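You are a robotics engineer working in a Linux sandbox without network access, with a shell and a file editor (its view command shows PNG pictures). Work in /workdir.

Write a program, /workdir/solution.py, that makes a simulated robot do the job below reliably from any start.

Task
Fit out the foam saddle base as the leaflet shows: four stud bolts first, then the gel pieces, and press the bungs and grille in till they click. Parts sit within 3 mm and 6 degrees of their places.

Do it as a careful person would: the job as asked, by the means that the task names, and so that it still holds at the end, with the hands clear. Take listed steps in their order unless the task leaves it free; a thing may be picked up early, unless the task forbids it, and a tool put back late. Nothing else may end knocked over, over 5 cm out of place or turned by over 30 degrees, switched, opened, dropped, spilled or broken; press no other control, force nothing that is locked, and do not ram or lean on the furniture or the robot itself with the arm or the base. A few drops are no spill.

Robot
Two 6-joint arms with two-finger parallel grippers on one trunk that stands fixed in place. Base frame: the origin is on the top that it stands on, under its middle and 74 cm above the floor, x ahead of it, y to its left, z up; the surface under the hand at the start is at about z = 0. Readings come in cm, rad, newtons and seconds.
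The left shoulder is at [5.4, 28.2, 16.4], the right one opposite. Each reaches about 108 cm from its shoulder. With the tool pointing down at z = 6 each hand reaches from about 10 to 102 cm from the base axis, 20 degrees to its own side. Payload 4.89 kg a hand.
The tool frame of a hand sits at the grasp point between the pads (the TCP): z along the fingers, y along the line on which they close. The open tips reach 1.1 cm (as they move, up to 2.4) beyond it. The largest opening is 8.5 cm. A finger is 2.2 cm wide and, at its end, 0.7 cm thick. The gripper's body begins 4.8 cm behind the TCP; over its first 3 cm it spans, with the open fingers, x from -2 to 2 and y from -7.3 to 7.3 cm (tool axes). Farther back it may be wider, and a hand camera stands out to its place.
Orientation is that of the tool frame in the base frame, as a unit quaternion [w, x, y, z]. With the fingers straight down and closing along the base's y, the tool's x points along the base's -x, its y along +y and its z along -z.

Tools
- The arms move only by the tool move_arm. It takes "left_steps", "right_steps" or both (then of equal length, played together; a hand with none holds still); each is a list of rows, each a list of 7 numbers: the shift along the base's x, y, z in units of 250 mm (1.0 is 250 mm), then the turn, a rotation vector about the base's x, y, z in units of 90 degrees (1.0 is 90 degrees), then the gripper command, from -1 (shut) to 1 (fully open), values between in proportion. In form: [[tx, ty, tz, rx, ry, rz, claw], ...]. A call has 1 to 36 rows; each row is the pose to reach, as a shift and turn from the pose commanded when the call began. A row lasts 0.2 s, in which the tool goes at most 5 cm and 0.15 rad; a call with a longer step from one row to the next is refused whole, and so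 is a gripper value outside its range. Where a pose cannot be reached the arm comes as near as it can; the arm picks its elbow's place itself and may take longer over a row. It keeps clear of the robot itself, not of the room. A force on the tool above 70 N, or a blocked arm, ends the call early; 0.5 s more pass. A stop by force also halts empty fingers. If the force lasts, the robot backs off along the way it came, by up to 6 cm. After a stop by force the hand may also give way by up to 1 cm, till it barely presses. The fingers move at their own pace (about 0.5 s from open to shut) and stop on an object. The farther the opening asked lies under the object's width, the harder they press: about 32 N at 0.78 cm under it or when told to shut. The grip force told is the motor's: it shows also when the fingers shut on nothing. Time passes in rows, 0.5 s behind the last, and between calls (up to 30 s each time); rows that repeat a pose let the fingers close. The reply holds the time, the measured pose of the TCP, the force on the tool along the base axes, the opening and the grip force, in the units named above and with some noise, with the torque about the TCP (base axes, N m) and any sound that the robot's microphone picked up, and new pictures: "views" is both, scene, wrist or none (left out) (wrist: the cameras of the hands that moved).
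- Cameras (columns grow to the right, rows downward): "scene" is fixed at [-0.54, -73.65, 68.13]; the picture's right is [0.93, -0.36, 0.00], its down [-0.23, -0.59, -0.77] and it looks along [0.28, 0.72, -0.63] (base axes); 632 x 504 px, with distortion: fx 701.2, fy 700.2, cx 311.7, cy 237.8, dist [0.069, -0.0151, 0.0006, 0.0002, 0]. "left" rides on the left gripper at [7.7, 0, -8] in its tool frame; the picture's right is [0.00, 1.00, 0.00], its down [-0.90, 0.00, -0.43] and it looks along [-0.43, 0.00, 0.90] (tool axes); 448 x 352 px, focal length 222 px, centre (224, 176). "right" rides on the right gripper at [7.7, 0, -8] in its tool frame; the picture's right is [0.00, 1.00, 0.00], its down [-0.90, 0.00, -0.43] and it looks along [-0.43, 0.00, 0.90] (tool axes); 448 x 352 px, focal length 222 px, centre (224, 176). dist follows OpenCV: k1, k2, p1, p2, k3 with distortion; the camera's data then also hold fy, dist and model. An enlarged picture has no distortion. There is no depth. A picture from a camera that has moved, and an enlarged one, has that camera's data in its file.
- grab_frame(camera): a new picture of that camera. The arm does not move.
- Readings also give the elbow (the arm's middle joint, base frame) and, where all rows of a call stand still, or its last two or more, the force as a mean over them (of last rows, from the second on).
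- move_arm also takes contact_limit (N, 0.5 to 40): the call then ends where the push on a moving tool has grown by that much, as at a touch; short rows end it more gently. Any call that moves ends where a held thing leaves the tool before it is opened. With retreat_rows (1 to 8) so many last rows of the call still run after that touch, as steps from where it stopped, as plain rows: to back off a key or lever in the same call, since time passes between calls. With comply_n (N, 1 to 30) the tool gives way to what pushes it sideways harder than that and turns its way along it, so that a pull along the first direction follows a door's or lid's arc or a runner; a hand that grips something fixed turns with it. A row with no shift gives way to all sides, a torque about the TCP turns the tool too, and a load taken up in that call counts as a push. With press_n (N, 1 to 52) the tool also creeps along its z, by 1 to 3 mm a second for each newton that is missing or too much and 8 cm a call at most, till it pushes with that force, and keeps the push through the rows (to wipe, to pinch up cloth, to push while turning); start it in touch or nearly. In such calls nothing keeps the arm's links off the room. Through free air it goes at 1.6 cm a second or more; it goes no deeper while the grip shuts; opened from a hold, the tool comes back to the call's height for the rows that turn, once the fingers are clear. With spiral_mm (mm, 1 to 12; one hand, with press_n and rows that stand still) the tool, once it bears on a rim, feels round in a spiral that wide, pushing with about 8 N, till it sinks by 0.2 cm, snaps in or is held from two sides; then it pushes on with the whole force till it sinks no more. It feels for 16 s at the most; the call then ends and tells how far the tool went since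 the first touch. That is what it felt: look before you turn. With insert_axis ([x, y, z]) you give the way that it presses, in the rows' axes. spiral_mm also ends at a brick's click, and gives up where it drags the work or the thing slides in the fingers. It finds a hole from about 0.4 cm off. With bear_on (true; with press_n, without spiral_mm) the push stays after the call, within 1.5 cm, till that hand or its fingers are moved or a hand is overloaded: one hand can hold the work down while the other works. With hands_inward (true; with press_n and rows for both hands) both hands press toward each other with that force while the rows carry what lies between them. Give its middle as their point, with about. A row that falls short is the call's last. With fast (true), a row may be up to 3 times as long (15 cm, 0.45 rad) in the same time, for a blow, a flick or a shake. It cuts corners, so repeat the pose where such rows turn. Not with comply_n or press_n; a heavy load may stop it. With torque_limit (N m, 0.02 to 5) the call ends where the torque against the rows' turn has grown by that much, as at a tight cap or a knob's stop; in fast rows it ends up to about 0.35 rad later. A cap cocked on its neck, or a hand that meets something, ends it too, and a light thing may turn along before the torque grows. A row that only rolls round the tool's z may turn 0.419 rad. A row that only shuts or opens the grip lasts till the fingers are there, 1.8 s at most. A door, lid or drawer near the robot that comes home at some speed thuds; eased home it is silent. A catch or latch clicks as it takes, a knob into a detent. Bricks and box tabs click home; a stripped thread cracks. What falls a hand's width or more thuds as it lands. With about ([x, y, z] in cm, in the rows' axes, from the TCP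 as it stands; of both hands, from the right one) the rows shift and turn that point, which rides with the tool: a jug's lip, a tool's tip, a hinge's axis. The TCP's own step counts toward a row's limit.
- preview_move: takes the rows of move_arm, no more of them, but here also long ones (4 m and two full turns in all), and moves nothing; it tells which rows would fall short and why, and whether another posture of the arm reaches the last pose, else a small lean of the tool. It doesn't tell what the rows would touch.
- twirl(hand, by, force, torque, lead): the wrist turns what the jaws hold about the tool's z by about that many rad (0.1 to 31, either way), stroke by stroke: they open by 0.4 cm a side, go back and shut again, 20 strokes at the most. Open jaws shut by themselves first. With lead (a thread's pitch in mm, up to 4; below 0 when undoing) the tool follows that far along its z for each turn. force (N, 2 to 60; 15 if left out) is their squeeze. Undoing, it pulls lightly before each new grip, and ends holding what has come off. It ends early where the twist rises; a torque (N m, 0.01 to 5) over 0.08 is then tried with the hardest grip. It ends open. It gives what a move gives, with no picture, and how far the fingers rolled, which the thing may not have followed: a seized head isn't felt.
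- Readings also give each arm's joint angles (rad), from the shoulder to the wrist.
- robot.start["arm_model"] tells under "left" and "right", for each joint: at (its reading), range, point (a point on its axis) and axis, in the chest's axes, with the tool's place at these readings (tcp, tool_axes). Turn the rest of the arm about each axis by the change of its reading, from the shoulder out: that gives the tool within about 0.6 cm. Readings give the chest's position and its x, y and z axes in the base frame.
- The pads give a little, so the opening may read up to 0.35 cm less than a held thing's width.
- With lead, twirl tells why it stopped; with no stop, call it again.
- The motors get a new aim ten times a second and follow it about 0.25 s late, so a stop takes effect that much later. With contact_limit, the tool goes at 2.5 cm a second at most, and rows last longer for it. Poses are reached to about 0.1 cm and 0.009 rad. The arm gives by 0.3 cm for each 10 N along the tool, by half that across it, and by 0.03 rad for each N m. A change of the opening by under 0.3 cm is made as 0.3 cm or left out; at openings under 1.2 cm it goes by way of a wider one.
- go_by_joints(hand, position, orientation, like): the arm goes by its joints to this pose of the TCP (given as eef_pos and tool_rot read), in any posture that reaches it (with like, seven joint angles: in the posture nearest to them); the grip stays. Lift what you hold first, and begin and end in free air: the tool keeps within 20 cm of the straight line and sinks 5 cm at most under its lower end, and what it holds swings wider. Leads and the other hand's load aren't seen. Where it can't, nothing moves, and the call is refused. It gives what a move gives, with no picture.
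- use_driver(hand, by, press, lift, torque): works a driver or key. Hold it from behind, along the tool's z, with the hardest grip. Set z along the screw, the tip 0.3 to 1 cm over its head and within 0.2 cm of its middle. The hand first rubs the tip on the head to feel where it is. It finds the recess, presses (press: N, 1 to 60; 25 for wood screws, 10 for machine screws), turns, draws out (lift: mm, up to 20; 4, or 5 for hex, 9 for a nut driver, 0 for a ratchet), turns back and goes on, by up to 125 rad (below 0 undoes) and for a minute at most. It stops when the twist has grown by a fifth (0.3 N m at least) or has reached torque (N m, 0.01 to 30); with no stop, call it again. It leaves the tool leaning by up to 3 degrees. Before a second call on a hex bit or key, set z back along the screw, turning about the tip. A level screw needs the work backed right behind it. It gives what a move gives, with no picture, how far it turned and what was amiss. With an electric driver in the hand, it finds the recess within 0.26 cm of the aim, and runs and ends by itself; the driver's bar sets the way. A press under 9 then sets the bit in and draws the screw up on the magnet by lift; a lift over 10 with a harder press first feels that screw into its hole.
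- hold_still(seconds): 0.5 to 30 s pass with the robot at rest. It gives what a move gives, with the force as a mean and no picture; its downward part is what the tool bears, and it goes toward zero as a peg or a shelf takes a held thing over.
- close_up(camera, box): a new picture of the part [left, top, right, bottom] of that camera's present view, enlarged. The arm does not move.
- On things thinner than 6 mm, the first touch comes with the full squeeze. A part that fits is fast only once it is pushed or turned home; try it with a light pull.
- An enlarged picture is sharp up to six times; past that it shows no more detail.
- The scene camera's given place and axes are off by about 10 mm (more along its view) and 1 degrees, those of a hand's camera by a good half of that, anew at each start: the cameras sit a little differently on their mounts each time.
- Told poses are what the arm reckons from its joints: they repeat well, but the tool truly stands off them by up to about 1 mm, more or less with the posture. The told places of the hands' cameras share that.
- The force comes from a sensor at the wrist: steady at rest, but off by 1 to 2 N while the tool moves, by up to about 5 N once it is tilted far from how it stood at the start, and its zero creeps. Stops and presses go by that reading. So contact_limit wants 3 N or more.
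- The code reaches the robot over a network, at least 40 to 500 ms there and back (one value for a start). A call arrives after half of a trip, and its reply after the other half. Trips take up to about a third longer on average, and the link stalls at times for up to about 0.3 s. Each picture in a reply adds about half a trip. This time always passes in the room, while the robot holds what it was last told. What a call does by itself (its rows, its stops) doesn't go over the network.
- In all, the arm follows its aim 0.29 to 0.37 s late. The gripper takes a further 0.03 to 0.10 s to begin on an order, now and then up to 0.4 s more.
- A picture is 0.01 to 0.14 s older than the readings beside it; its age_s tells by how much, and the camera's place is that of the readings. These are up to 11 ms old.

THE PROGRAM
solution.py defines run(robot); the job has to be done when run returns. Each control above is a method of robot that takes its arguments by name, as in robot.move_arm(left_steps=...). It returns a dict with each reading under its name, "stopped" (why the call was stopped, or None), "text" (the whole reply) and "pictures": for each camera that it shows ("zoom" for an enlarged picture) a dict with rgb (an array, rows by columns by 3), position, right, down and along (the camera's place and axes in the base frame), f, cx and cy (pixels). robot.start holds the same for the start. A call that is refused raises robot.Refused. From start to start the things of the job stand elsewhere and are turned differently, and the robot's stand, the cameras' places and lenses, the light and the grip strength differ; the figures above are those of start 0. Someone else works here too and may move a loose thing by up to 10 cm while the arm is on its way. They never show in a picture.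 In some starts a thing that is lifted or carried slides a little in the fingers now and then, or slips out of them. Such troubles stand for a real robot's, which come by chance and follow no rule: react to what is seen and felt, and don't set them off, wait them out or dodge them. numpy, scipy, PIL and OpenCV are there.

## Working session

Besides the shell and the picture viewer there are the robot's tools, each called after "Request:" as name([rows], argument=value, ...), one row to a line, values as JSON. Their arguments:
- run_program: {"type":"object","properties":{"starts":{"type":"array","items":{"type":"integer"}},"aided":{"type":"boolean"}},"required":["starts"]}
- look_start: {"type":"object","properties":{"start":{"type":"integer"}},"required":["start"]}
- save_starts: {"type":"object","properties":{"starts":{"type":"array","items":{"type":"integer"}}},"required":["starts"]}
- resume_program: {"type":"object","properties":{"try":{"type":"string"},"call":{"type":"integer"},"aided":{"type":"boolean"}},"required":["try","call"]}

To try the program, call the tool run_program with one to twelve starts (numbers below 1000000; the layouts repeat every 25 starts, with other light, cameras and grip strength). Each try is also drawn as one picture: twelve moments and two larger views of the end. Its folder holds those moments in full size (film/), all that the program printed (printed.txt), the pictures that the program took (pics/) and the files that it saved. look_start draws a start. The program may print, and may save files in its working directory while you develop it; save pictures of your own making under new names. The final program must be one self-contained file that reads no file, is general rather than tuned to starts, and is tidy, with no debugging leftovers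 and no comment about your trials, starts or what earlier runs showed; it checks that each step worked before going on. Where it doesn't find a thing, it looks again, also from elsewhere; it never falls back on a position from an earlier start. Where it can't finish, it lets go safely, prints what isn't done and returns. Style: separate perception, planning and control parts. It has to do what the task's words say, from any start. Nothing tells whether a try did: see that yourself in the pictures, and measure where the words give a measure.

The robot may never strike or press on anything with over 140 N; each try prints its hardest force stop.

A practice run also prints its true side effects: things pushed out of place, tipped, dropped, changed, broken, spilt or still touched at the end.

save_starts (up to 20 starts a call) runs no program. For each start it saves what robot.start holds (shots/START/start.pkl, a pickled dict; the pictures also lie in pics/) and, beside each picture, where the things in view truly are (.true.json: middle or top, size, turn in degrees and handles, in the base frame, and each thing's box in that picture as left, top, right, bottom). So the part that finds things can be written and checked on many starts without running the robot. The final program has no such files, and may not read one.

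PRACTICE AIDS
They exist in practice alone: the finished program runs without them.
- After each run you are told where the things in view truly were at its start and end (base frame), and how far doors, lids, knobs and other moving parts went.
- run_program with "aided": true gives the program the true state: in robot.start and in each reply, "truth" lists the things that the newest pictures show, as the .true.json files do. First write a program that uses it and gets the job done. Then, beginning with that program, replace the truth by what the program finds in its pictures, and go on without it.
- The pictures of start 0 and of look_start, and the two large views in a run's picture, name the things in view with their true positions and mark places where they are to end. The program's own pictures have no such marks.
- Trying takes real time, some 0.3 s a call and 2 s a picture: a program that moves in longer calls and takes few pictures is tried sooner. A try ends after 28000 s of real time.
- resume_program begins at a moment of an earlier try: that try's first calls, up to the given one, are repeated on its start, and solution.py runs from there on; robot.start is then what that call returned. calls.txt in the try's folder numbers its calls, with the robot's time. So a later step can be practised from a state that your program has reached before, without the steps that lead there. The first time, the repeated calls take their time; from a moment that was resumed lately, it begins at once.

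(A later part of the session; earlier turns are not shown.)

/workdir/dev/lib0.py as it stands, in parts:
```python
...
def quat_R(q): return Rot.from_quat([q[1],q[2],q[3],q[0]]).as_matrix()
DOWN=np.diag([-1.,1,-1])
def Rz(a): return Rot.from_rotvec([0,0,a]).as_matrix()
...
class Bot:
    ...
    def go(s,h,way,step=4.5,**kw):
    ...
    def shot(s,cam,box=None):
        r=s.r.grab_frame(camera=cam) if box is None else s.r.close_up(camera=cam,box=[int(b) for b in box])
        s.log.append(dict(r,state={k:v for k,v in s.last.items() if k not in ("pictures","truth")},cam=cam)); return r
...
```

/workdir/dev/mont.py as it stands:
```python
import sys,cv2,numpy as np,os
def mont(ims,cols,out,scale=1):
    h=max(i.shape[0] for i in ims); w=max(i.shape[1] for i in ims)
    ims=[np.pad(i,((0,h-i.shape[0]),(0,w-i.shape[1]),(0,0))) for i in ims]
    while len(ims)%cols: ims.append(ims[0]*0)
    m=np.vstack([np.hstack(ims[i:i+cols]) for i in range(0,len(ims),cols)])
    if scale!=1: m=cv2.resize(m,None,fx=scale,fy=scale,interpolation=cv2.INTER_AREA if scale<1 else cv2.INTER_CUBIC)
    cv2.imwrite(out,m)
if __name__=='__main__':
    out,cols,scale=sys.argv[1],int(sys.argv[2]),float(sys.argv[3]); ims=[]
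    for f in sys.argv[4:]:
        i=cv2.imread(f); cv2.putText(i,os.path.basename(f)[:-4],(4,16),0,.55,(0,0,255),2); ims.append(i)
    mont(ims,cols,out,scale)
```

Request:
run_program(starts=[11], aided=true)

```text
start 11: the program ran to its end; ended at 119 s after 102 calls; force stops 0; side effects: none; picture: runs/005_start11/film.png
truly, at the start (base frame, cm): stud bolt middle [24.0, 19.0, 3.6], turned -90.0 degrees; stud bolt middle [24.0, 24.0, 3.6], turned -90.0 degrees; stud bolt middle [29.0, 19.0, 3.6], turned -90.0 degrees; stud bolt middle [29.0, 24.0, 3.6], turned -90.0 degrees; large gel pad middle [25.5, -17.0, 2.0], turned -70.0 degrees; large gel pad middle [34.4, -30.5, 2.0], turned 98.0 degrees; slim gel strip middle [48.3, -15.7, 2.0], turned -107.0 degrees; slim gel strip middle [37.0, -22.0, 2.0], turned -102.0 degrees; orange bung middle [36.5, 17.0, 2.0], turned -90.0 degrees; orange bung middle [41.6, 27.6, 2.0], turned -44.0 degrees; vent grille middle [45.0, 17.0, 2.0], turned -75.0 degrees; gel leaflet middle [63.0, 0.0, 13.3], turned -90.0 degrees; foam saddle base middle [36.2, 0.0, 5.2], turned -90.0 degrees; gel work board middle [35.5, 0.0, 2.3], turned -90.0 degrees; yellow cloth middle [37.6, 48.2, 1.8], its own corners [[26.0, 44.4, 0.1], [35.1, 47.7, 0.1], [49.4, 57.6, 0.1], [38.7, 43.6, 5.5]], 21% lying open
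truly, at the end (base frame, cm): stud bolt middle [24.0, 19.0, 3.6], turned -90.0 degrees; stud bolt middle [24.0, 24.0, 3.6], turned -90.0 degrees; stud bolt middle [29.0, 19.0, 3.6], turned -90.0 degrees; stud bolt middle [29.0, 24.0, 3.6], turned -90.0 degrees; large gel pad middle [25.5, -17.0, 2.0], turned -70.0 degrees; large gel pad middle [34.4, -30.5, 2.0], turned 98.0 degrees; slim gel strip middle [48.3, -15.7, 2.0], turned -107.0 degrees; slim gel strip middle [37.0, -22.0, 2.0], turned -102.0 degrees; orange bung middle [36.5, 17.0, 2.0], turned -90.0 degrees; orange bung middle [41.6, 27.6, 2.0], turned -44.0 degrees; vent grille middle [45.0, 17.0, 2.0], turned -75.0 degrees; foam saddle base middle [36.2, 0.0, 5.2], turned -90.0 degrees; gel work board middle [35.5, 0.0, 2.3], turned -90.0 degrees; gel leaflet middle [63.0, 0.0, 13.3], turned -90.0 degrees; yellow cloth middle [37.6, 48.2, 1.8], its own corners [[26.0, 44.4, 0.1], [35.1, 47.7, 0.1], [49.4, 57.6, 0.1], [38.7, 43.6, 5.5]], 21% lying open
rerr [0.006 0.001 0.005] F [-0.1, 0.7, 0.2] w 8.53 0.1 None t 75.1
go right [ 35.46 -29.22  11.43] -> [35.48, -29.16, 11.42] rerr [ 0.001  0.004 -0.001] F [0.3, 1.1, 0.9] w 8.53 0.1 None t 76.8
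go right [ 37. -22.  22.] -> [37.03, -21.96, 22.01] rerr [-0.004 -0.    -0.004] F [-0.3, -0.3, -0.6] w 8.53 0.0 None t 79.8
go left [45. 17. 22.] -> [44.96, 16.98, 22.01] rerr [ 0.002  0.    -0.002] F [-0.3, 0.8, 0.2] w 8.53 0.0 None t 81.8
go left [48.37 17.9  10.46] -> [48.37, 17.9, 10.47] rerr [-0.    -0.002 -0.002] F [0.0, 0.1, -1.2] w 8.53 0.0 None t 83.6
go left [42.52 16.34 11.75] -> [42.47, 16.32, 11.82] rerr [-0.004  0.002  0.002] F [-0.4, 0.3, 1.1] w 8.53 0.1 None t 85.7
go left [44.04 20.59 13.39] -> [44.06, 20.6, 13.38] rerr [-0.002 -0.001  0.   ] F [-0.5, 0.6, 0.1] w 8.53 0.1 None t 89.2
go left [43.09 24.13 11.43] -> [43.09, 24.11, 11.47] rerr [ 0.002  0.    -0.004] F [-0.4, -0.1, -0.2] w 8.53 0.1 None t 91.0
go left [45. 17. 22.] -> [44.99, 16.97, 22.04] rerr [ 0.002 -0.004  0.004] F [0.1, 0.2, 0.0] w 8.53 0.0 None t 93.7
go left [36.5 17.  22. ] -> [36.43, 17.02, 21.96] rerr [ 0.    -0.008  0.002] F [-0.1, 0.2, 0.3] w 8.53 0.1 None t 94.7
go left [39.99 17.   10.46] -> [39.99, 17.02, 10.43] rerr [-0.002 -0.001  0.   ] F [0.3, 0.0, -1.0] w 8.53 0.1 None t 96.6
go left [33.93 17.   11.75] -> [33.93, 17.05, 11.77] rerr [-0.002  0.004 -0.   ] F [-0.2, 0.3, 0.9] w 8.53 0.0 None t 98.7
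go left [36.5  20.71 13.39] -> [36.47, 20.69, 13.39] rerr [ 0.002 -0.003  0.002] F [-0.4, 0.4, -0.2] w 8.53 0.1 None t 102.2
go left [36.5  24.38 11.43] -> [36.49, 24.38, 11.49] rerr [ 0.001  0.    -0.   ] F [-0.3, 0.1, -0.3] w 8.53 0.2 None t 103.9
go left [36.5 17.  22. ] -> [36.51, 17.05, 22.01] rerr [ 0.    -0.002  0.006] F [-0.1, 0.8, 0.0] w 8.53 0.1 None t 107.0
go left [24. 24. 22.] -> [23.94, 24.01, 21.95] rerr [-0.004 -0.006  0.004] F [-0.3, 0.6, 0.5] w 8.53 0.1 None t 108.5
go left [27.49 24.   13.46] -> [27.46, 24.04, 13.44] rerr [0.002 0.001 0.002] F [0.5, 0.0, -1.0] w 8.53 0.0 None t 110.3
go left [21.43 24.   14.75] -> [21.48, 24.06, 14.77] rerr [ 0.002 -0.002  0.002] F [0.0, 0.0, 1.1] w 8.53 0.1 None t 112.4
go left [24.   27.71 16.39] -> [23.56, 27.11, 16.1] rerr [-0.002 -0.001  0.269] F [-0.7, 0.2, 0.3] w 8.53 0.2 None t 115.4
go left [24.   31.38 14.43] -> [23.55, 27.11, 16.1] rerr [0.345 0.047 0.268] F [-0.6, 0.2, 0.2] w 8.53 0.0 None t 116.3
go left [24. 24. 22.] -> [23.55, 19.71, 23.65] rerr [0.093 0.349 0.258] F [0.2, 0.4, -1.1] w 8.53 0.0 None t 119.4
```

```bash
cd /workdir; python3 - <<E
import sys;sys.path.insert(0,'dev')
from mont import *
import pickle
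L=pickle.load(open('runs/005_start11/log.pkl','rb'))
I=[l['pictures']['zoom']['rgb'][:,:,::-1] for l in L]
print(len(I))
mont([I[i] for i in (0,2,4,9,10,12,23,24)],4,'view/a.png',.9)
mont(I[27:],4,'view/b.png',.8)
print(L[-1]['state']['text'])
E
```

```text
47
time_s: 116.3
left_eef_pos: [23.55, 27.11, 16.1]
left_tool_rot: [0.066, 0.603, 0.793, -0.05]
left_wrist_force: [-0.6, 0.2, 0.2]
left_moment: [-0.03, -0.1, 0.02]
left_width: 8.53
left_gripper_force: 0.0
left_joint angles: [-0.152, -0.949, 0.0, 2.555, 1.627, 1.407, -1.45]
left_elbow: [-28.01, 36.1, 41.2]
left hand out of reach, approached as far as the arm can: row 1 (row 1: the arm would meet the robot's body; short by 1.4 cm and 0.122 rad)
right_eef_pos: [37.03, -22.01, 21.97]
right_tool_rot: [0.0, 0.0, 1.0, -0.001]
right_wrist_force: [0.0, -0.4, -0.1]
right_moment: [0.04, 0.01, -0.03]
right_width: 8.53
right_gripper_force: 0.0
right_joint angles: [0.202, -0.319, 0.0, 2.164, 1.845, 1.573, 0.202]
right_elbow: [-7.19, -44.0, 56.81]
left joints allow a turn about the tool's z of: [0.0, -2.269]
chest position: [-0.0, 0.0, 16.4]
chest axes: [[1.0, 0.0, 0.0], [0.0, 1.0, 0.0], [0.0, 0.0, 1.0]]
```

View /workdir/view/a.png

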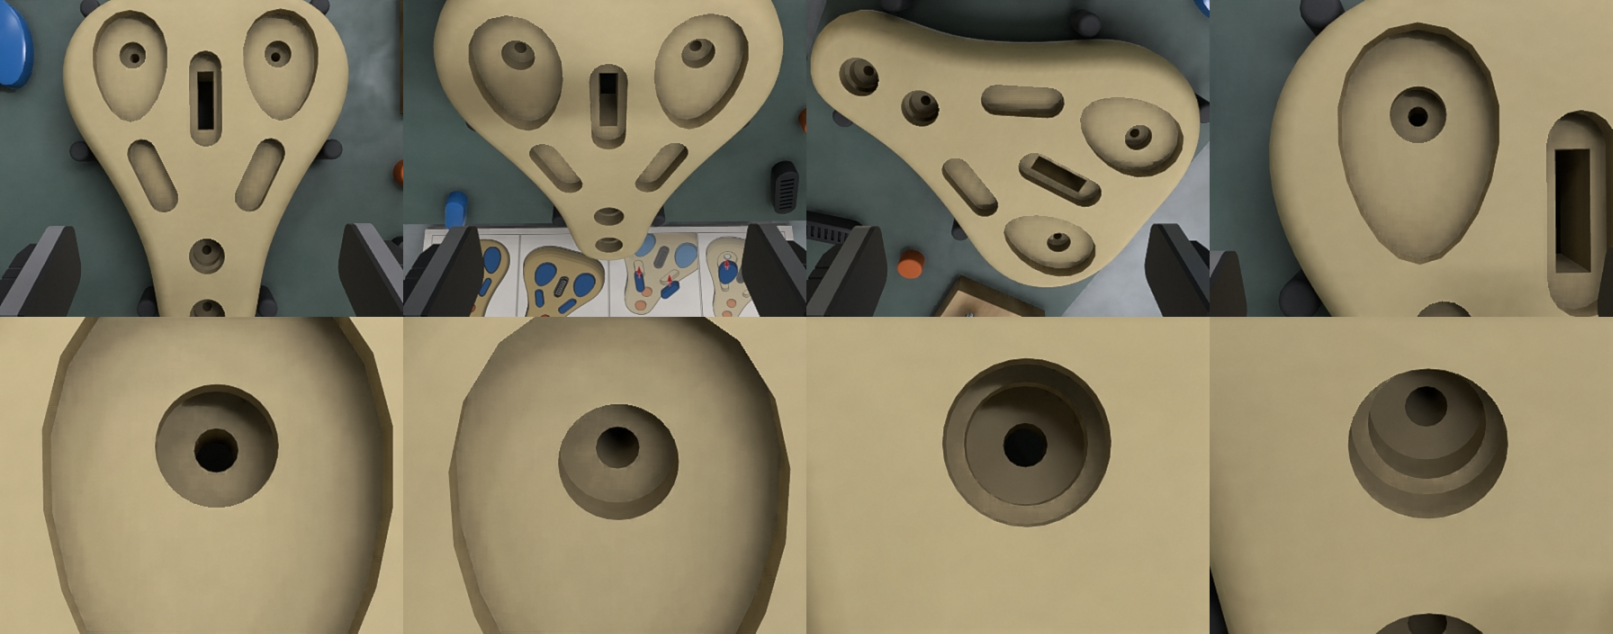

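View /workdir/view/b.png

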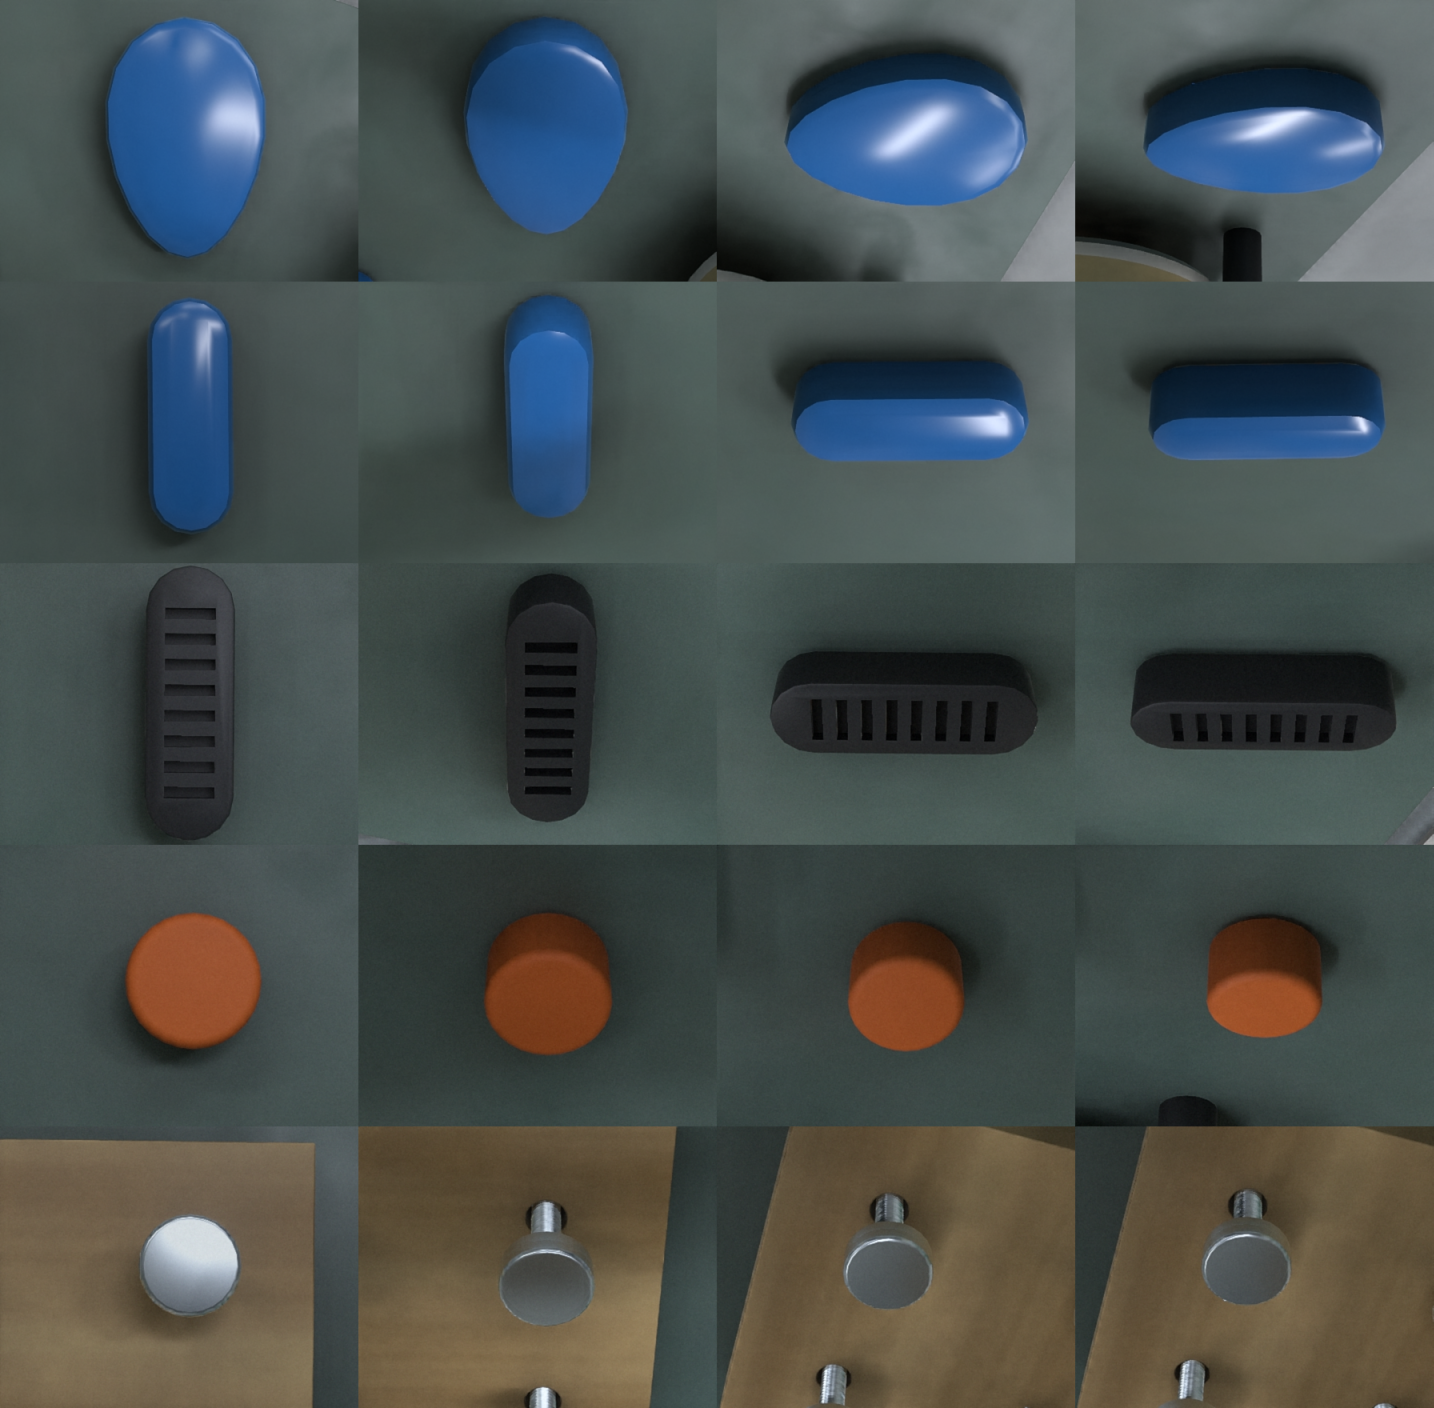

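```bash
cd /workdir; cat > dev/geo.py <<'E'
import sys;sys.path.insert(0,'dev')
from lib0 import *
from mont import mont
from scipy.optimize import least_squares
from scipy import ndimage as ndi
class V:
    def __init__(s,p):
        s.rgb=p['rgb']; s.c=np.array(p['position'],float); M=np.c_[p['right'],p['down'],p['along']]
        s.R=Rot.from_matrix(M).as_matrix(); s.f=p['f']; s.pp=np.array([p['cx'],p['cy']])-.5
        s.im=cv2.GaussianBlur(p['rgb'].astype(np.float32),(0,0),.8)
        s.c0,s.R0=s.c.copy(),s.R.copy()
    def proj(s,P,d=None):
        c,R=s.c,s.R
        if d is not None: c=c+R@d[:3]; R=R@Rot.from_rotvec(d[3:]).as_matrix()
        q=(P-c)@R; return q[:,:2]/q[:,2:]*s.f+s.pp
    def apply(s,d): s.c=s.c+s.R@d[:3]; s.R=s.R@Rot.from_rotvec(d[3:]).as_matrix()
    def back(s,uv,z):
        d=np.c_[(np.atleast_2d(uv)-s.pp)/s.f,np.ones(len(np.atleast_2d(uv)))]@s.R.T
        return s.c+d*((z-s.c[2])/d[:,2:])
    def search(s,uv,n,r):
        t=np.arange(-r-1,r+1.01,.5)
        xy=(uv[:,None]+n[:,None]*t[None,:,None])
        pr=np.stack([ndi.map_coordinates(s.im[...,k],[xy[...,1],xy[...,0]],order=1,mode='nearest') for k in range(3)],-1)
        g=np.linalg.norm(pr[:,2:]-pr[:,:-2],axis=2); tt=t[1:-1]
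        k=np.argmax((g*np.exp(-.5*(tt/r)**2))[:,1:-1],1)+1; i=np.arange(len(uv))
        a,b,c=g[i,k-1],g[i,k],g[i,k+1]
        off=tt[k]+np.clip(.25*(a-c)/np.minimum(a-2*b+c,-1e-6),-.5,.5)
        ok=(b>5)&(uv>3).all(1)&(uv<[444,348]).all(1)
        return off,ok
E
python3 - <<'E'
import sys;sys.path.insert(0,'dev')
from geo import *
np.set_printoptions(precision=3,suppress=True,linewidth=150)
L=pickle.load(open('runs/005_start11/log.pkl','rb'))
Vs=[V(l['pictures']['zoom']) for l in L]
for i in (0,3,9,30,40):
    l=L[i];h=l['cam'];R=quat_R(l['state'][h+'_tool_rot']);print(R.T@(Vs[i].c-l['state'][h+'_eef_pos']),(R.T@Vs[i].R).ravel().round(4))
v=Vs[0]
g=np.stack(np.meshgrid(np.arange(22,50,.025),np.arange(11,-11,-.025)),-1)
uv=v.proj(np.c_[g.reshape(-1,2),np.full(g.size//2,7.5)]).reshape(*g.shape).astype(np.float32)
im=cv2.remap(v.rgb[:,:,::-1],uv,None,cv2.INTER_CUBIC)
for x in range(22,50,2): cv2.line(im,((x-22)*40,0),((x-22)*40,900),(255,0,0),1); cv2.putText(im,str(x),((x-22)*40,12),0,.4,(0,0,255))
for y in range(-10,11,2): cv2.line(im,(0,(11-y)*40),(1200,(11-y)*40),(255,0,0),1); cv2.putText(im,str(y),(0,(11-y)*40),0,.4,(0,0,255))
cv2.imwrite('view/a.png',im)
E
```

```text
[ 7.684  0.052 -8.054] [-0.001 -0.903 -0.429  1.    -0.    -0.001  0.001 -0.429  0.903]
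[ 7.633  0.007 -8.034] [-0.    -0.903 -0.43   1.    -0.    -0.001  0.001 -0.43   0.903]
[ 7.656  0.06  -8.063] [-0.001 -0.902 -0.431  1.    -0.    -0.001  0.001 -0.431  0.902]
[ 7.625 -0.044 -8.014] [ 0.001 -0.903 -0.429  1.     0.001  0.    -0.    -0.429  0.903]
[ 7.604  0.035 -7.985] [-0.001 -0.902 -0.431  1.    -0.001  0.    -0.    -0.431  0.902]
```

View /workdir/view/a.png

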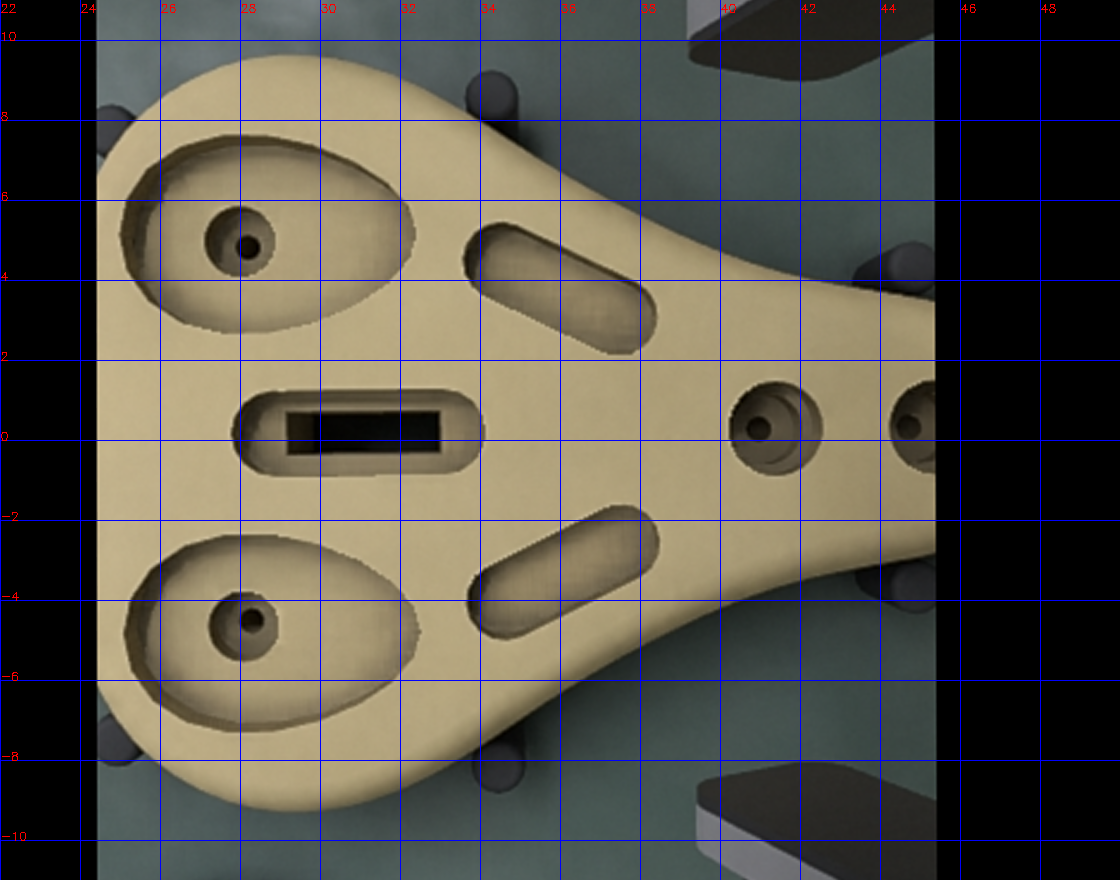

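```bash
cd /workdir; cat > dev/fit1.py <<'E'
import sys;sys.path.insert(0,'dev')
from geo import *
np.set_printoptions(precision=3,suppress=True,linewidth=150)
L=pickle.load(open('runs/005_start11/log.pkl','rb'))
Vs=[V(l['pictures']['zoom']) for l in L][:27]
def egg(a,b,k,n=96):
    t=np.arange(n)*2*np.pi/n; return np.c_[a*np.cos(t),b*np.sin(t)*(1-k*np.cos(t))]
def stad(l,w,n=16):
    t=np.linspace(-np.pi/2,np.pi/2,n+1); a=np.c_[(l-w)/2+w/2*np.cos(t),w/2*np.sin(t)]; return np.r_[a,-a]
def resample(p,n):
    q=np.r_[p,p[:1]]; s=np.r_[0,np.cumsum(np.linalg.norm(np.diff(q,axis=0),axis=1))]; u=(np.arange(n)+.5)/n*s[-1]
    f=lambda u:np.c_[np.interp(u,s,q[:,0]),np.interp(u,s,q[:,1])]
    return f(u),f(u+1e-3)
names='ex ey ea eb ek eang sx sy sl sw sang gx gl gw b1 b2 br'.split()
k=1.05
m0=np.array([(28.75-35)*k,5*k,3.68*k,2.42*k,.2,0,1*k,3.55*k,5.15*k,1.9*k,.436,-4.05*k,6.3*k,2.15*k,6.4*k,10.4*k,1.17*k])
def model(m):
    ex,ey,ea,eb,ek,eang,sx,sy,sl,sw,sang,gx,gl,gw,b1,b2,br=m
    out=[];o2=[]
    for p,n,x,y,a in [(egg(ea,eb,ek),96,ex,ey,-eang),(egg(ea,eb,ek),96,ex,-ey,eang),(stad(sl,sw),50,sx,sy,-sang),(stad(sl,sw),50,sx,-sy,sang),(stad(gl,gw),60,gx,0,0),(egg(br,br,0),30,b1,0,0),(egg(br,br,0),30,b2,0,0)]:
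        for q,o in zip(resample(p,n),(out,o2)): o.append(np.c_[q,np.zeros(n)]@Rz(a).T+[x,y,0])
    return np.vstack(out),np.vstack(o2)
def pr(x,i,P):
    v=Vs[i]; W=P@Rz(x[10]).T+x[7:10]
    return (v.proj(W,x[:6]+x[11+len(m0)+6*i:][:6])-v.pp)*(1+x[6])+v.pp
if __name__=='__main__':
  x=np.r_[np.zeros(7),35,0,7.3,0,m0,np.zeros(6*len(Vs))]; x[:3]=[-.2,0,-.9]
  for use,r,ms in [([0],8,.003),([0],4,.003),([0,1],8,.003),([0,1,2,5,8],8,.003),(range(9),8,.003),(range(9),5,.01),(range(9),3,1),(range(27),8,1),(range(27),4,1),(range(27),2,1),(range(27),2,1)]:
    P,P2=model(x[11:11+len(m0)]); obs=[]
    for i in use:
        uv=pr(x,i,P); t=pr(x,i,P2)-uv; n=np.c_[t[:,1],-t[:,0]]/np.linalg.norm(t,axis=1)[:,None]
        off,ok=Vs[i].search(uv,n,r); obs.append((i,ok,(uv+n*off[:,None])[ok],n[ok]))
    def res(x):
        P,_=model(x[11:11+len(m0)])
        return np.concatenate([((pr(x,i,P[ok])-e)*n).sum(1) for i,ok,e,n in obs])
    def pri(x): return np.r_[x[:6]/([1]*3+[.01]*3),x[6]/(.001 if ms<1 else .05),(x[7]-35)*100,x[8]/.1,(x[9]-7.4)/.2,x[10]/.002,(x[11:11+len(m0)]-m0)/ms,x[11+len(m0):]/np.tile([.01]*3+[.0005]*3,len(Vs))]
    for it in range(4):
        w=1/np.sqrt(1+(res(x)/(r/4))**2)
        x=least_squares(lambda x:np.r_[res(x)*w,pri(x)],x,max_nfev=2,method='lm' if 0 else 'trf',x_scale='jac').x
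    print(len(use),r,np.median(abs(res(x))),x[:11].round(4))
  print(dict(zip(names,x[11:].round(3).tolist())))
  print(x[11+len(m0):].reshape(-1,6)[:12]*[1,1,1,100,100,100])
  np.save('dev/x1.npy',x)
E
time python3 dev/fit1.py
```

```text
1 8 0.2687487234620694 [-0.201 -0.209 -1.173 -0.007 -0.001  0.01  -0.    35.     0.002  7.353  0.   ]
1 4 0.30169048002887844 [-0.214 -0.187 -1.169 -0.006 -0.001  0.01  -0.    35.     0.002  7.353  0.   ]
2 8 0.26212394019265545 [-0.207 -0.188 -1.364 -0.006 -0.001  0.01   0.    35.007  0.005  7.476  0.   ]
5 8 0.24651539337765915 [-0.01   0.005 -1.44  -0.005 -0.006  0.013  0.    35.091  0.052  7.556 -0.004]
9 8 0.222717686803948 [-0.116  0.081 -1.324 -0.005 -0.004  0.012 -0.    35.197  0.039  7.498 -0.002]
9 5 0.1551623268856306 [-0.13   0.089 -1.266 -0.005 -0.003  0.011 -0.    35.173  0.038  7.5   -0.002]
9 3 0.1347434702732866 [-0.179  0.135 -1.113 -0.005 -0.002  0.01  -0.006 35.     0.037  7.512  0.   ]
27 8 0.1688961898681648 [-0.191  0.125 -1.095 -0.005 -0.001  0.01  -0.002 35.     0.04   7.514  0.001]
27 4 0.16173040456980392 [-0.192  0.126 -1.098 -0.005 -0.001  0.01  -0.002 35.     0.039  7.515  0.001]
27 2 0.15571473944532926 [-0.193  0.127 -1.101 -0.005 -0.001  0.01  -0.002 35.     0.039  7.518  0.   ]
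27 2 0.15665041726163498 [-0.193  0.127 -1.103 -0.005 -0.001  0.01  -0.002 35.     0.039  7.518  0.   ]
{'ex': -6.231, 'ey': 5.195, 'ea': 3.835, 'eb': 2.55, 'ek': 0.17, 'eang': 0.0, 'sx': 1.36, 'sy': 3.697, 'sl': 5.411, 'sw': 2.04, 'sang': 0.453, 'gx': -3.933, 'gl': 6.61, 'gw': 2.243, 'b1': 6.966, 'b2': 11.167, 'br': 1.237}
[[ 0.007  0.002  0.002 -0.019  0.051  0.001]
 [ 0.006  0.004  0.002 -0.023  0.037  0.014]
 [ 0.002  0.     0.008  0.013  0.012  0.002]
 [-0.004  0.001  0.001 -0.009 -0.02   0.002]
 [ 0.    -0.002 -0.002  0.003 -0.005  0.022]
 [ 0.005 -0.002 -0.006  0.012  0.036  0.006]
 [-0.001 -0.005 -0.001  0.036 -0.007 -0.01 ]
 [-0.003  0.005  0.001 -0.038 -0.018 -0.036]
 [-0.003 -0.001 -0.001  0.007 -0.027 -0.004]
 [ 0.    -0.009 -0.001  0.037  0.    -0.008]
 [-0.    -0.005  0.     0.021 -0.    -0.001]
 [-0.005 -0.005  0.001  0.026 -0.024 -0.001]]
real	0m22.768s
user	0m32.784s
sys	0m0.520s
```

```bash
cd /workdir; cat > dev/fit2.py <<'E'
from fit1 import *
x=np.load('dev/x1.npy')
VA=[V(l['pictures']['zoom']) for l in L]
for i,v in enumerate(VA[:35]):
    v.apply(x[:6]+(x[11+len(m0)+6*i:][:6] if i<27 else 0)); v.f*=1+x[6]; v.c=(v.c-x[7:10])@Rz(x[10])
def fit(fun,p,views,rs,show=None):
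    # fun(p,view)->P,P2,(mask)
    p=np.array(p,float)
    for r in rs:
        obs=[]
        for i in views:
            v=VA[i]; P,P2,m=fun(p,v); uv=v.proj(P); t=v.proj(P2)-uv; n=np.c_[t[:,1],-t[:,0]]/np.linalg.norm(t,axis=1)[:,None]
            off,ok=v.search(uv,n,r); ok&=m; obs.append((v,ok,(uv+n*off[:,None])[ok],n[ok]))
        res=lambda p:np.concatenate([((v.proj(fun(p,v)[0][ok])-e)*n).sum(1) for v,ok,e,n in obs])
        p=least_squares(res,p,loss='cauchy',f_scale=r/4).x
    return p,np.median(abs(res(p))),len(res(p))
def ring(zs=None,rim=None):
    def f(p,v):
        a,b=resample(egg(p[3],p[3],0),60); P=np.c_[a,np.zeros(60)]+p[:3]; m=np.ones(60,bool)
        for z,r in rim or []:
            Q=P+(v.c-P)*((z-P[:,2:])/(v.c[2]-P[:,2:])); m&=np.linalg.norm(Q[:,:2]-p[:2],axis=1)<r-.08
        return P,np.c_[b,np.zeros(60)]+p[:3],m
    return f
if __name__=='__main__':
  for y,vs in((-5.2,[9,10,11,12]),(5.2,[13,14,15,16])):
    print('cb',fit(ring(),[-7.3,y,-1.1,.96],vs,[10,6,3,2]))
    print('hole',fit(ring(rim=[(-1.1,.96)]),[-7.3,y,-1.9,.36],vs,[10,6,3,2]))
  for xx,vs in((6.966,[23,24,0,4,5]),(11.167,[25,26])):
    print('top',fit(ring(),[xx,0,0,1.24],vs,[6,3,2]))
    print('cb',fit(ring(rim=[(0,1.24)]),[xx,0,-1.1,.96],vs[:2],[6,3,2]))
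    print('hole',fit(ring(rim=[(0,1.24)]),[xx,0,-1.9,.36],vs[:2],[6,3,2]))
  def outl(g):
    def f(p,v):
        a,b=resample(g(p),200); return [np.c_[q,np.zeros(200)]@Rz(p[2]).T+[p[0],p[1],0] for q in(a,b)]+[True]
    return f
  for n in (20,22,24,26,28,32): print(n,fit(outl(lambda p:egg(*p[3:],n)),[-6.23,-5.2,0,3.85,2.56,.17],[9,10,11,12],[4,3,2]))
  for n in (4,5,6,7,8,10): print(n,fit(outl(lambda p:stad(*p[3:],n)),[-3.93,0,0,6.6,2.24],[17,18],[3,2]),fit(outl(lambda p:stad(*p[3:],n)),[1.36,-3.7,.453,5.4,2.04],[19,20],[3,2]))
  def sil(g):
    def f(p,v):
        W=np.vstack([np.c_[o,np.full(len(o),z)] for o,z in g(p[4:])])@Rz(p[3]).T+p[:3]
        uv=v.proj(W); h=cv2.convexHull(uv.astype(np.float32),returnPoints=False)[:,0]; H=uv[h]; c=H.mean(0)*0+v.proj(p0[None,:3]+[0,0,.8])[0]
        out=[]
        for e in (0,1e-3):
            t=np.arange(160)/160*2*np.pi+e; d=np.c_[np.cos(t),np.sin(t)]; E=np.roll(H,-1,0)-H; N=np.c_[E[:,1],-E[:,0]]; s=((H-c)*N).sum(1)/(d@N.T+1e-12); s[s<0]=1e9
            out.append(v.back(c+d*s.min(1)[:,None],-6))
        return out+[True]
    return f
  p0=np.array([-9.5,-17,-6.3,np.radians(20),3.8,2.5,.17,1.6,.1,.15])
  for n in (20,22,24,28): print(n,fit(sil(lambda q:[(egg(*q[:3],n),0),(egg(*q[:3],n),q[3]-q[5]),(egg(q[0]-q[4],q[1]-q[4],q[2],n),q[3])]),p0,[27,28,29,30],[10,5,3,2]))
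  p0=np.array([2,-22,-6.3,np.radians(-12),5.3,1.9,1.6,.1,.15])
  for n in (5,6,7,8): print(n,fit(sil(lambda q:[(stad(*q[:2],n),0),(stad(*q[:2],n),q[2]-q[4]),(stad(q[0]-2*q[3],q[1]-2*q[3],n),q[2])]),p0,[31,32,33,34],[10,5,3,2]))
E
time python3 dev/fit2.py
```

```text
cb (array([-7.222, -5.194, -1.017,  0.961]), np.float64(0.12119079647360163), 240)
hole (array([-7.223, -5.194, -1.905,  0.357]), np.float64(0.1438633271056421), 240)
cb (array([-7.234,  5.197, -1.004,  0.96 ]), np.float64(0.1206817843059754), 240)
hole (array([-7.236,  5.197, -1.886,  0.356]), np.float64(0.17713693453518597), 240)
top (array([6.966, 0.002, 0.003, 1.238]), np.float64(0.17638923709600027), 300)
cb (array([ 6.966,  0.002, -0.996,  0.962]), np.float64(0.1207300965933139), 91)
hole (array([ 6.965,  0.002, -1.887,  0.358]), np.float64(0.11510455861484549), 120)
top (array([11.167,  0.001,  0.002,  1.239]), np.float64(0.14086972414080334), 120)
cb (array([11.166,  0.001, -1.002,  0.963]), np.float64(0.12836557193547782), 96)
hole (array([11.166,  0.001, -1.893,  0.358]), np.float64(0.1283138587608485), 120)
20 (array([-6.227, -5.193,  0.001,  3.871,  2.574,  0.176]), np.float64(0.09674274472716152), 600)
22 (array([-6.225, -5.193,  0.001,  3.864,  2.569,  0.175]), np.float64(0.5053222818260358), 600)
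24 (array([-6.227, -5.193,  0.001,  3.859,  2.566,  0.172]), np.float64(0.4022224799018102), 600)
26 (array([-6.228, -5.193,  0.   ,  3.857,  2.563,  0.173]), np.float64(0.3773815399707084), 599)
28 (array([-6.228, -5.193,  0.   ,  3.852,  2.561,  0.171]), np.float64(0.37514036059476763), 599)
32 (array([-6.227, -5.193,  0.001,  3.848,  2.559,  0.172]), np.float64(0.3661107664371693), 600)
4 (array([-3.937,  0.001,  0.001,  6.758,  2.247]), np.float64(0.2971924141552324), 400) (array([ 1.357, -3.697,  0.453,  5.543,  2.044]), np.float64(0.2878330169274059), 400)
5 (array([-3.936,  0.001,  0.001,  6.711,  2.248]), np.float64(0.19585982395624218), 400) (array([ 1.358, -3.696,  0.454,  5.504,  2.044]), np.float64(0.21654743530575798), 400)
6 (array([-3.936,  0.001,  0.   ,  6.672,  2.248]), np.float64(0.20002851106286001), 400) (array([ 1.358, -3.696,  0.453,  5.469,  2.045]), np.float64(0.22334693329199518), 400)
7 (array([-3.936,  0.001,  0.   ,  6.655,  2.248]), np.float64(0.1649245735668507), 400) (array([ 1.358, -3.696,  0.454,  5.45 ,  2.045]), np.float64(0.19197680649359075), 400)
8 (array([-3.936,  0.001,  0.   ,  6.641,  2.247]), np.float64(0.09657209354673968), 400) (array([ 1.358, -3.696,  0.454,  5.44 ,  2.043]), np.float64(0.11444059623667913), 400)
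10 (array([-3.936,  0.001,  0.   ,  6.628,  2.246]), np.float64(0.17244906425589068), 400) (array([ 1.358, -3.696,  0.454,  5.428,  2.042]), np.float64(0.16859322691121914), 400)
20 (array([ -9.437, -17.007,  -6.154,   0.349,   3.788,   2.491,   0.186,   1.34 ,   0.11 ,   0.948]), np.float64(0.39029032454382406), 634)
22 (array([ -9.436, -17.01 ,  -6.155,   0.35 ,   3.778,   2.482,   0.187,   1.348,   0.106,   0.896]), np.float64(0.5005742682242742), 632)
24 (array([ -9.44 , -17.01 ,  -6.155,   0.35 ,   3.782,   2.482,   0.184,   1.343,   0.109,   0.935]), np.float64(0.4703227018415729), 633)
28 (array([ -9.441, -17.012,  -6.157,   0.35 ,   3.772,   2.475,   0.181,   1.348,   0.106,   0.918]), np.float64(0.4789101658732074), 635)
5 (array([  2.003, -22.   ,  -6.264,  -0.21 ,   5.207,   1.668,   1.468,   0.01 ,   0.009]), np.float64(0.3712863652964038), 617)
6 (array([  2.038, -21.995,  -6.226,  -0.209,   5.265,   1.792,   1.424,   0.075,   1.424]), np.float64(0.3118349254208985), 631)
7 (array([  2.005, -22.001,  -6.263,  -0.21 ,   5.151,   1.667,   1.343,   0.293,  -0.118]), np.float64(0.3620564648662647), 612)
8 (array([  2.011, -22.002,  -6.263,  -0.21 ,   5.14 ,   1.668,   0.397,   0.294,  -1.063]), np.float64(0.382827318539877), 611)
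real	0m7.969s
user	0m7.999s
sys	0m0.164s
```

```bash
cd /workdir
cat dev/lib0.py > solution.py; cat >> solution.py <<'E'
def run(robot):
    b=Bot(robot)
    b.go('left',[([35,45,32],DOWN,None)])
    b.go('right',[([35,-15,25],DOWN,None)])
    for i in range(6):
        r=robot.hold_still(seconds=.5); print(r['time_s'],r['right_eef_pos'],r['right_tool_rot'],r['right_wrist_force'])
    print(r['text'],r.keys())
    for i in range(3): b.go('right',[(None,None,None)])
    for d in [(.03,0,0)]*4+[(-.03,0,0)]*4+[(0,0,-.3)]*4: b.go('right',[(b.p['right']+d,None,None)])
    print(b.last.keys())
    for w in (7,5,3.5,2,0):
        b.go('right',[(None,None,w)]); b.shot('right',[100,160,348,352])
    b.go('right',[(None,None,6.5)])
    def pv(h,way):
        st=[[*((np.array(p)-b.p[h])/25),*(Rot.from_matrix(R@b.R[h].T).as_rotvec()/(np.pi/2)),.5] for p,R in way]
        return robot.preview_move(**{h+'_steps':[[float(x) for x in r] for r in st]})
    for P in [(5.6,-23.6),(5.3,-14.2),(10.2,-29.2),(15,-24),(16.7,-29),(20,-28),(10,25)]:
        for yaw in (-120,-60,0,60,120,170):
            R=Rz(np.radians(yaw))@DOWN
            r=pv('right',[((35,-15,25),R),((*P,14),R),((*P,3),R)])
            print(P,yaw,r['text'])
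    print({k:v for k,v in r.items()})
    pickle.dump(b.log,open('log.pkl','wb'))
E
```

```text
(no output)
```

Request:
run_program(starts=[1])

```text
start 1: the program ran to its end; ended at 41 s after 76 calls; force stops 0; side effects: none; picture: runs/006_start1/film.png
truly, at the start (base frame, cm): stud bolt middle [14.0, 24.0, 3.6], turned -90.0 degrees; stud bolt middle [19.0, 24.0, 3.6], turned -90.0 degrees; large gel pad middle [5.3, -14.2, 0.8], turned -174.0 degrees; large gel pad middle [5.6, -23.6, 0.8], turned 84.0 degrees; slim gel strip middle [30.8, -15.3, 2.0], turned -141.0 degrees; slim gel strip middle [28.9, -24.3, 2.0], turned -170.0 degrees; orange bung middle [26.5, 22.0, 2.0], turned -90.0 degrees; orange bung middle [29.0, 34.4, 2.0], turned -115.0 degrees; vent grille middle [35.0, 22.0, 2.0], turned -75.0 degrees; gel leaflet middle [53.0, 5.0, 13.3], turned -90.0 degrees; foam saddle base middle [26.2, 5.0, 5.2], turned -90.0 degrees; gel work board middle [25.5, 5.0, 2.3], turned -90.0 degrees
truly, at the end (base frame, cm): stud bolt middle [14.0, 24.0, 3.6], turned -90.0 degrees; stud bolt middle [19.0, 24.0, 3.6], turned -90.0 degrees; large gel pad middle [5.3, -14.2, 0.8], turned -174.0 degrees; large gel pad middle [5.6, -23.6, 0.8], turned 84.0 degrees; slim gel strip middle [30.8, -15.3, 2.0], turned -141.0 degrees; slim gel strip middle [28.9, -24.3, 2.0], turned -170.0 degrees; orange bung middle [26.5, 22.0, 2.0], turned -90.0 degrees; orange bung middle [29.0, 34.4, 2.0], turned -115.0 degrees; vent grille middle [35.0, 22.0, 2.0], turned -75.0 degrees; foam saddle base middle [26.2, 5.0, 5.2], turned -90.0 degrees; gel leaflet middle [53.0, 5.0, 13.3], turned -90.0 degrees; yellow cloth middle [27.6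, 53.2, 1.8], its own corners [[16.0, 49.4, 0.1], [25.1, 52.7, 0.1], [39.4, 62.6, 0.1], [28.7, 48.6, 5.5]], 21% lying open; gel work board middle [25.5, 5.0, 2.3], turned -90.0 degrees
it does with the tool turned by [-0.122, 0.227, 0.0] rad about the base axes)
(20, -28) 0 right hand would fall short: row 3 (row 3: the arm would meet the robot's body; short by 11.0 cm and 0.0 rad; no clear posture reaches the last pose from here; it does with the tool turned by [-0.262, 0.0, 0.0] rad about the base axes)
(20, -28) 60 right hand would fall short: row 3 (row 3: the arm would meet the robot's body; short by 10.6 cm and 0.0 rad; no clear posture reaches the last pose from here; it does with the tool turned by [-0.14, -0.227, 0.0] rad about the base axes)
(20, -28) 120 right hand would fall short: row 2, 3 (row 2: the arm would meet the robot's body; short by 0.4 cm and 0.0 rad; no clear posture reaches the last pose from here; it does with the tool turned by [-0.07, -0.244, 0.0] rad about the base axes)
(20, -28) 170 right hand would fall short: row 3 (row 3: the arm would meet the robot's body; short by 4.3 cm and 0.0 rad; no clear posture reaches the last pose from here; it does with the tool turned by [-0.209, -0.157, 0.0] rad about the base axes)
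(10, 25) -120 right hand would fall short: row 2, 3 (row 2: joint 6 at its end (1 is at the shoulder); short by 23.2 cm and 0.017 rad; no clear posture reaches the last pose from here)
(10, 25) -60 right hand would fall short: row 2, 3 (row 2: the arm would meet the other arm; short by 13.3 cm and 0.0 rad; no clear posture reaches the last pose from here)
(10, 25) 0 right hand would fall short: row 2, 3 (row 2: the arm would meet the other arm; short by 12.6 cm and 0.0 rad; no clear posture reaches the last pose from here)
(10, 25) 60 right hand would fall short: row 2, 3 (row 2: the arm would meet the other arm; short by 11.2 cm and 0.0 rad; no clear posture reaches the last pose from here)
(10, 25) 120 right hand would fall short: row 2, 3 (row 2: the arm would meet the other arm; short by 10.4 cm and 0.0 rad; no clear posture reaches the last pose from here)
(10, 25) 170 right hand would fall short: row 2, 3 (row 2: the arm would meet the other arm; short by 12.1 cm and 0.0 rad; no clear posture reaches the last pose from here)
{'stopped': None, 'text': 'right hand would fall short: row 2, 3 (row 2: the arm would meet the other arm; short by 12.1 cm and 0.0 rad; no clear posture reaches the last pose from here)', 'right hand would fall short': 'row 2, 3 (row 2: the arm would meet the other arm; short by 12.1 cm and 0.0 rad; no clear posture reaches the last pose from here)', 'pictures': {}}
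```

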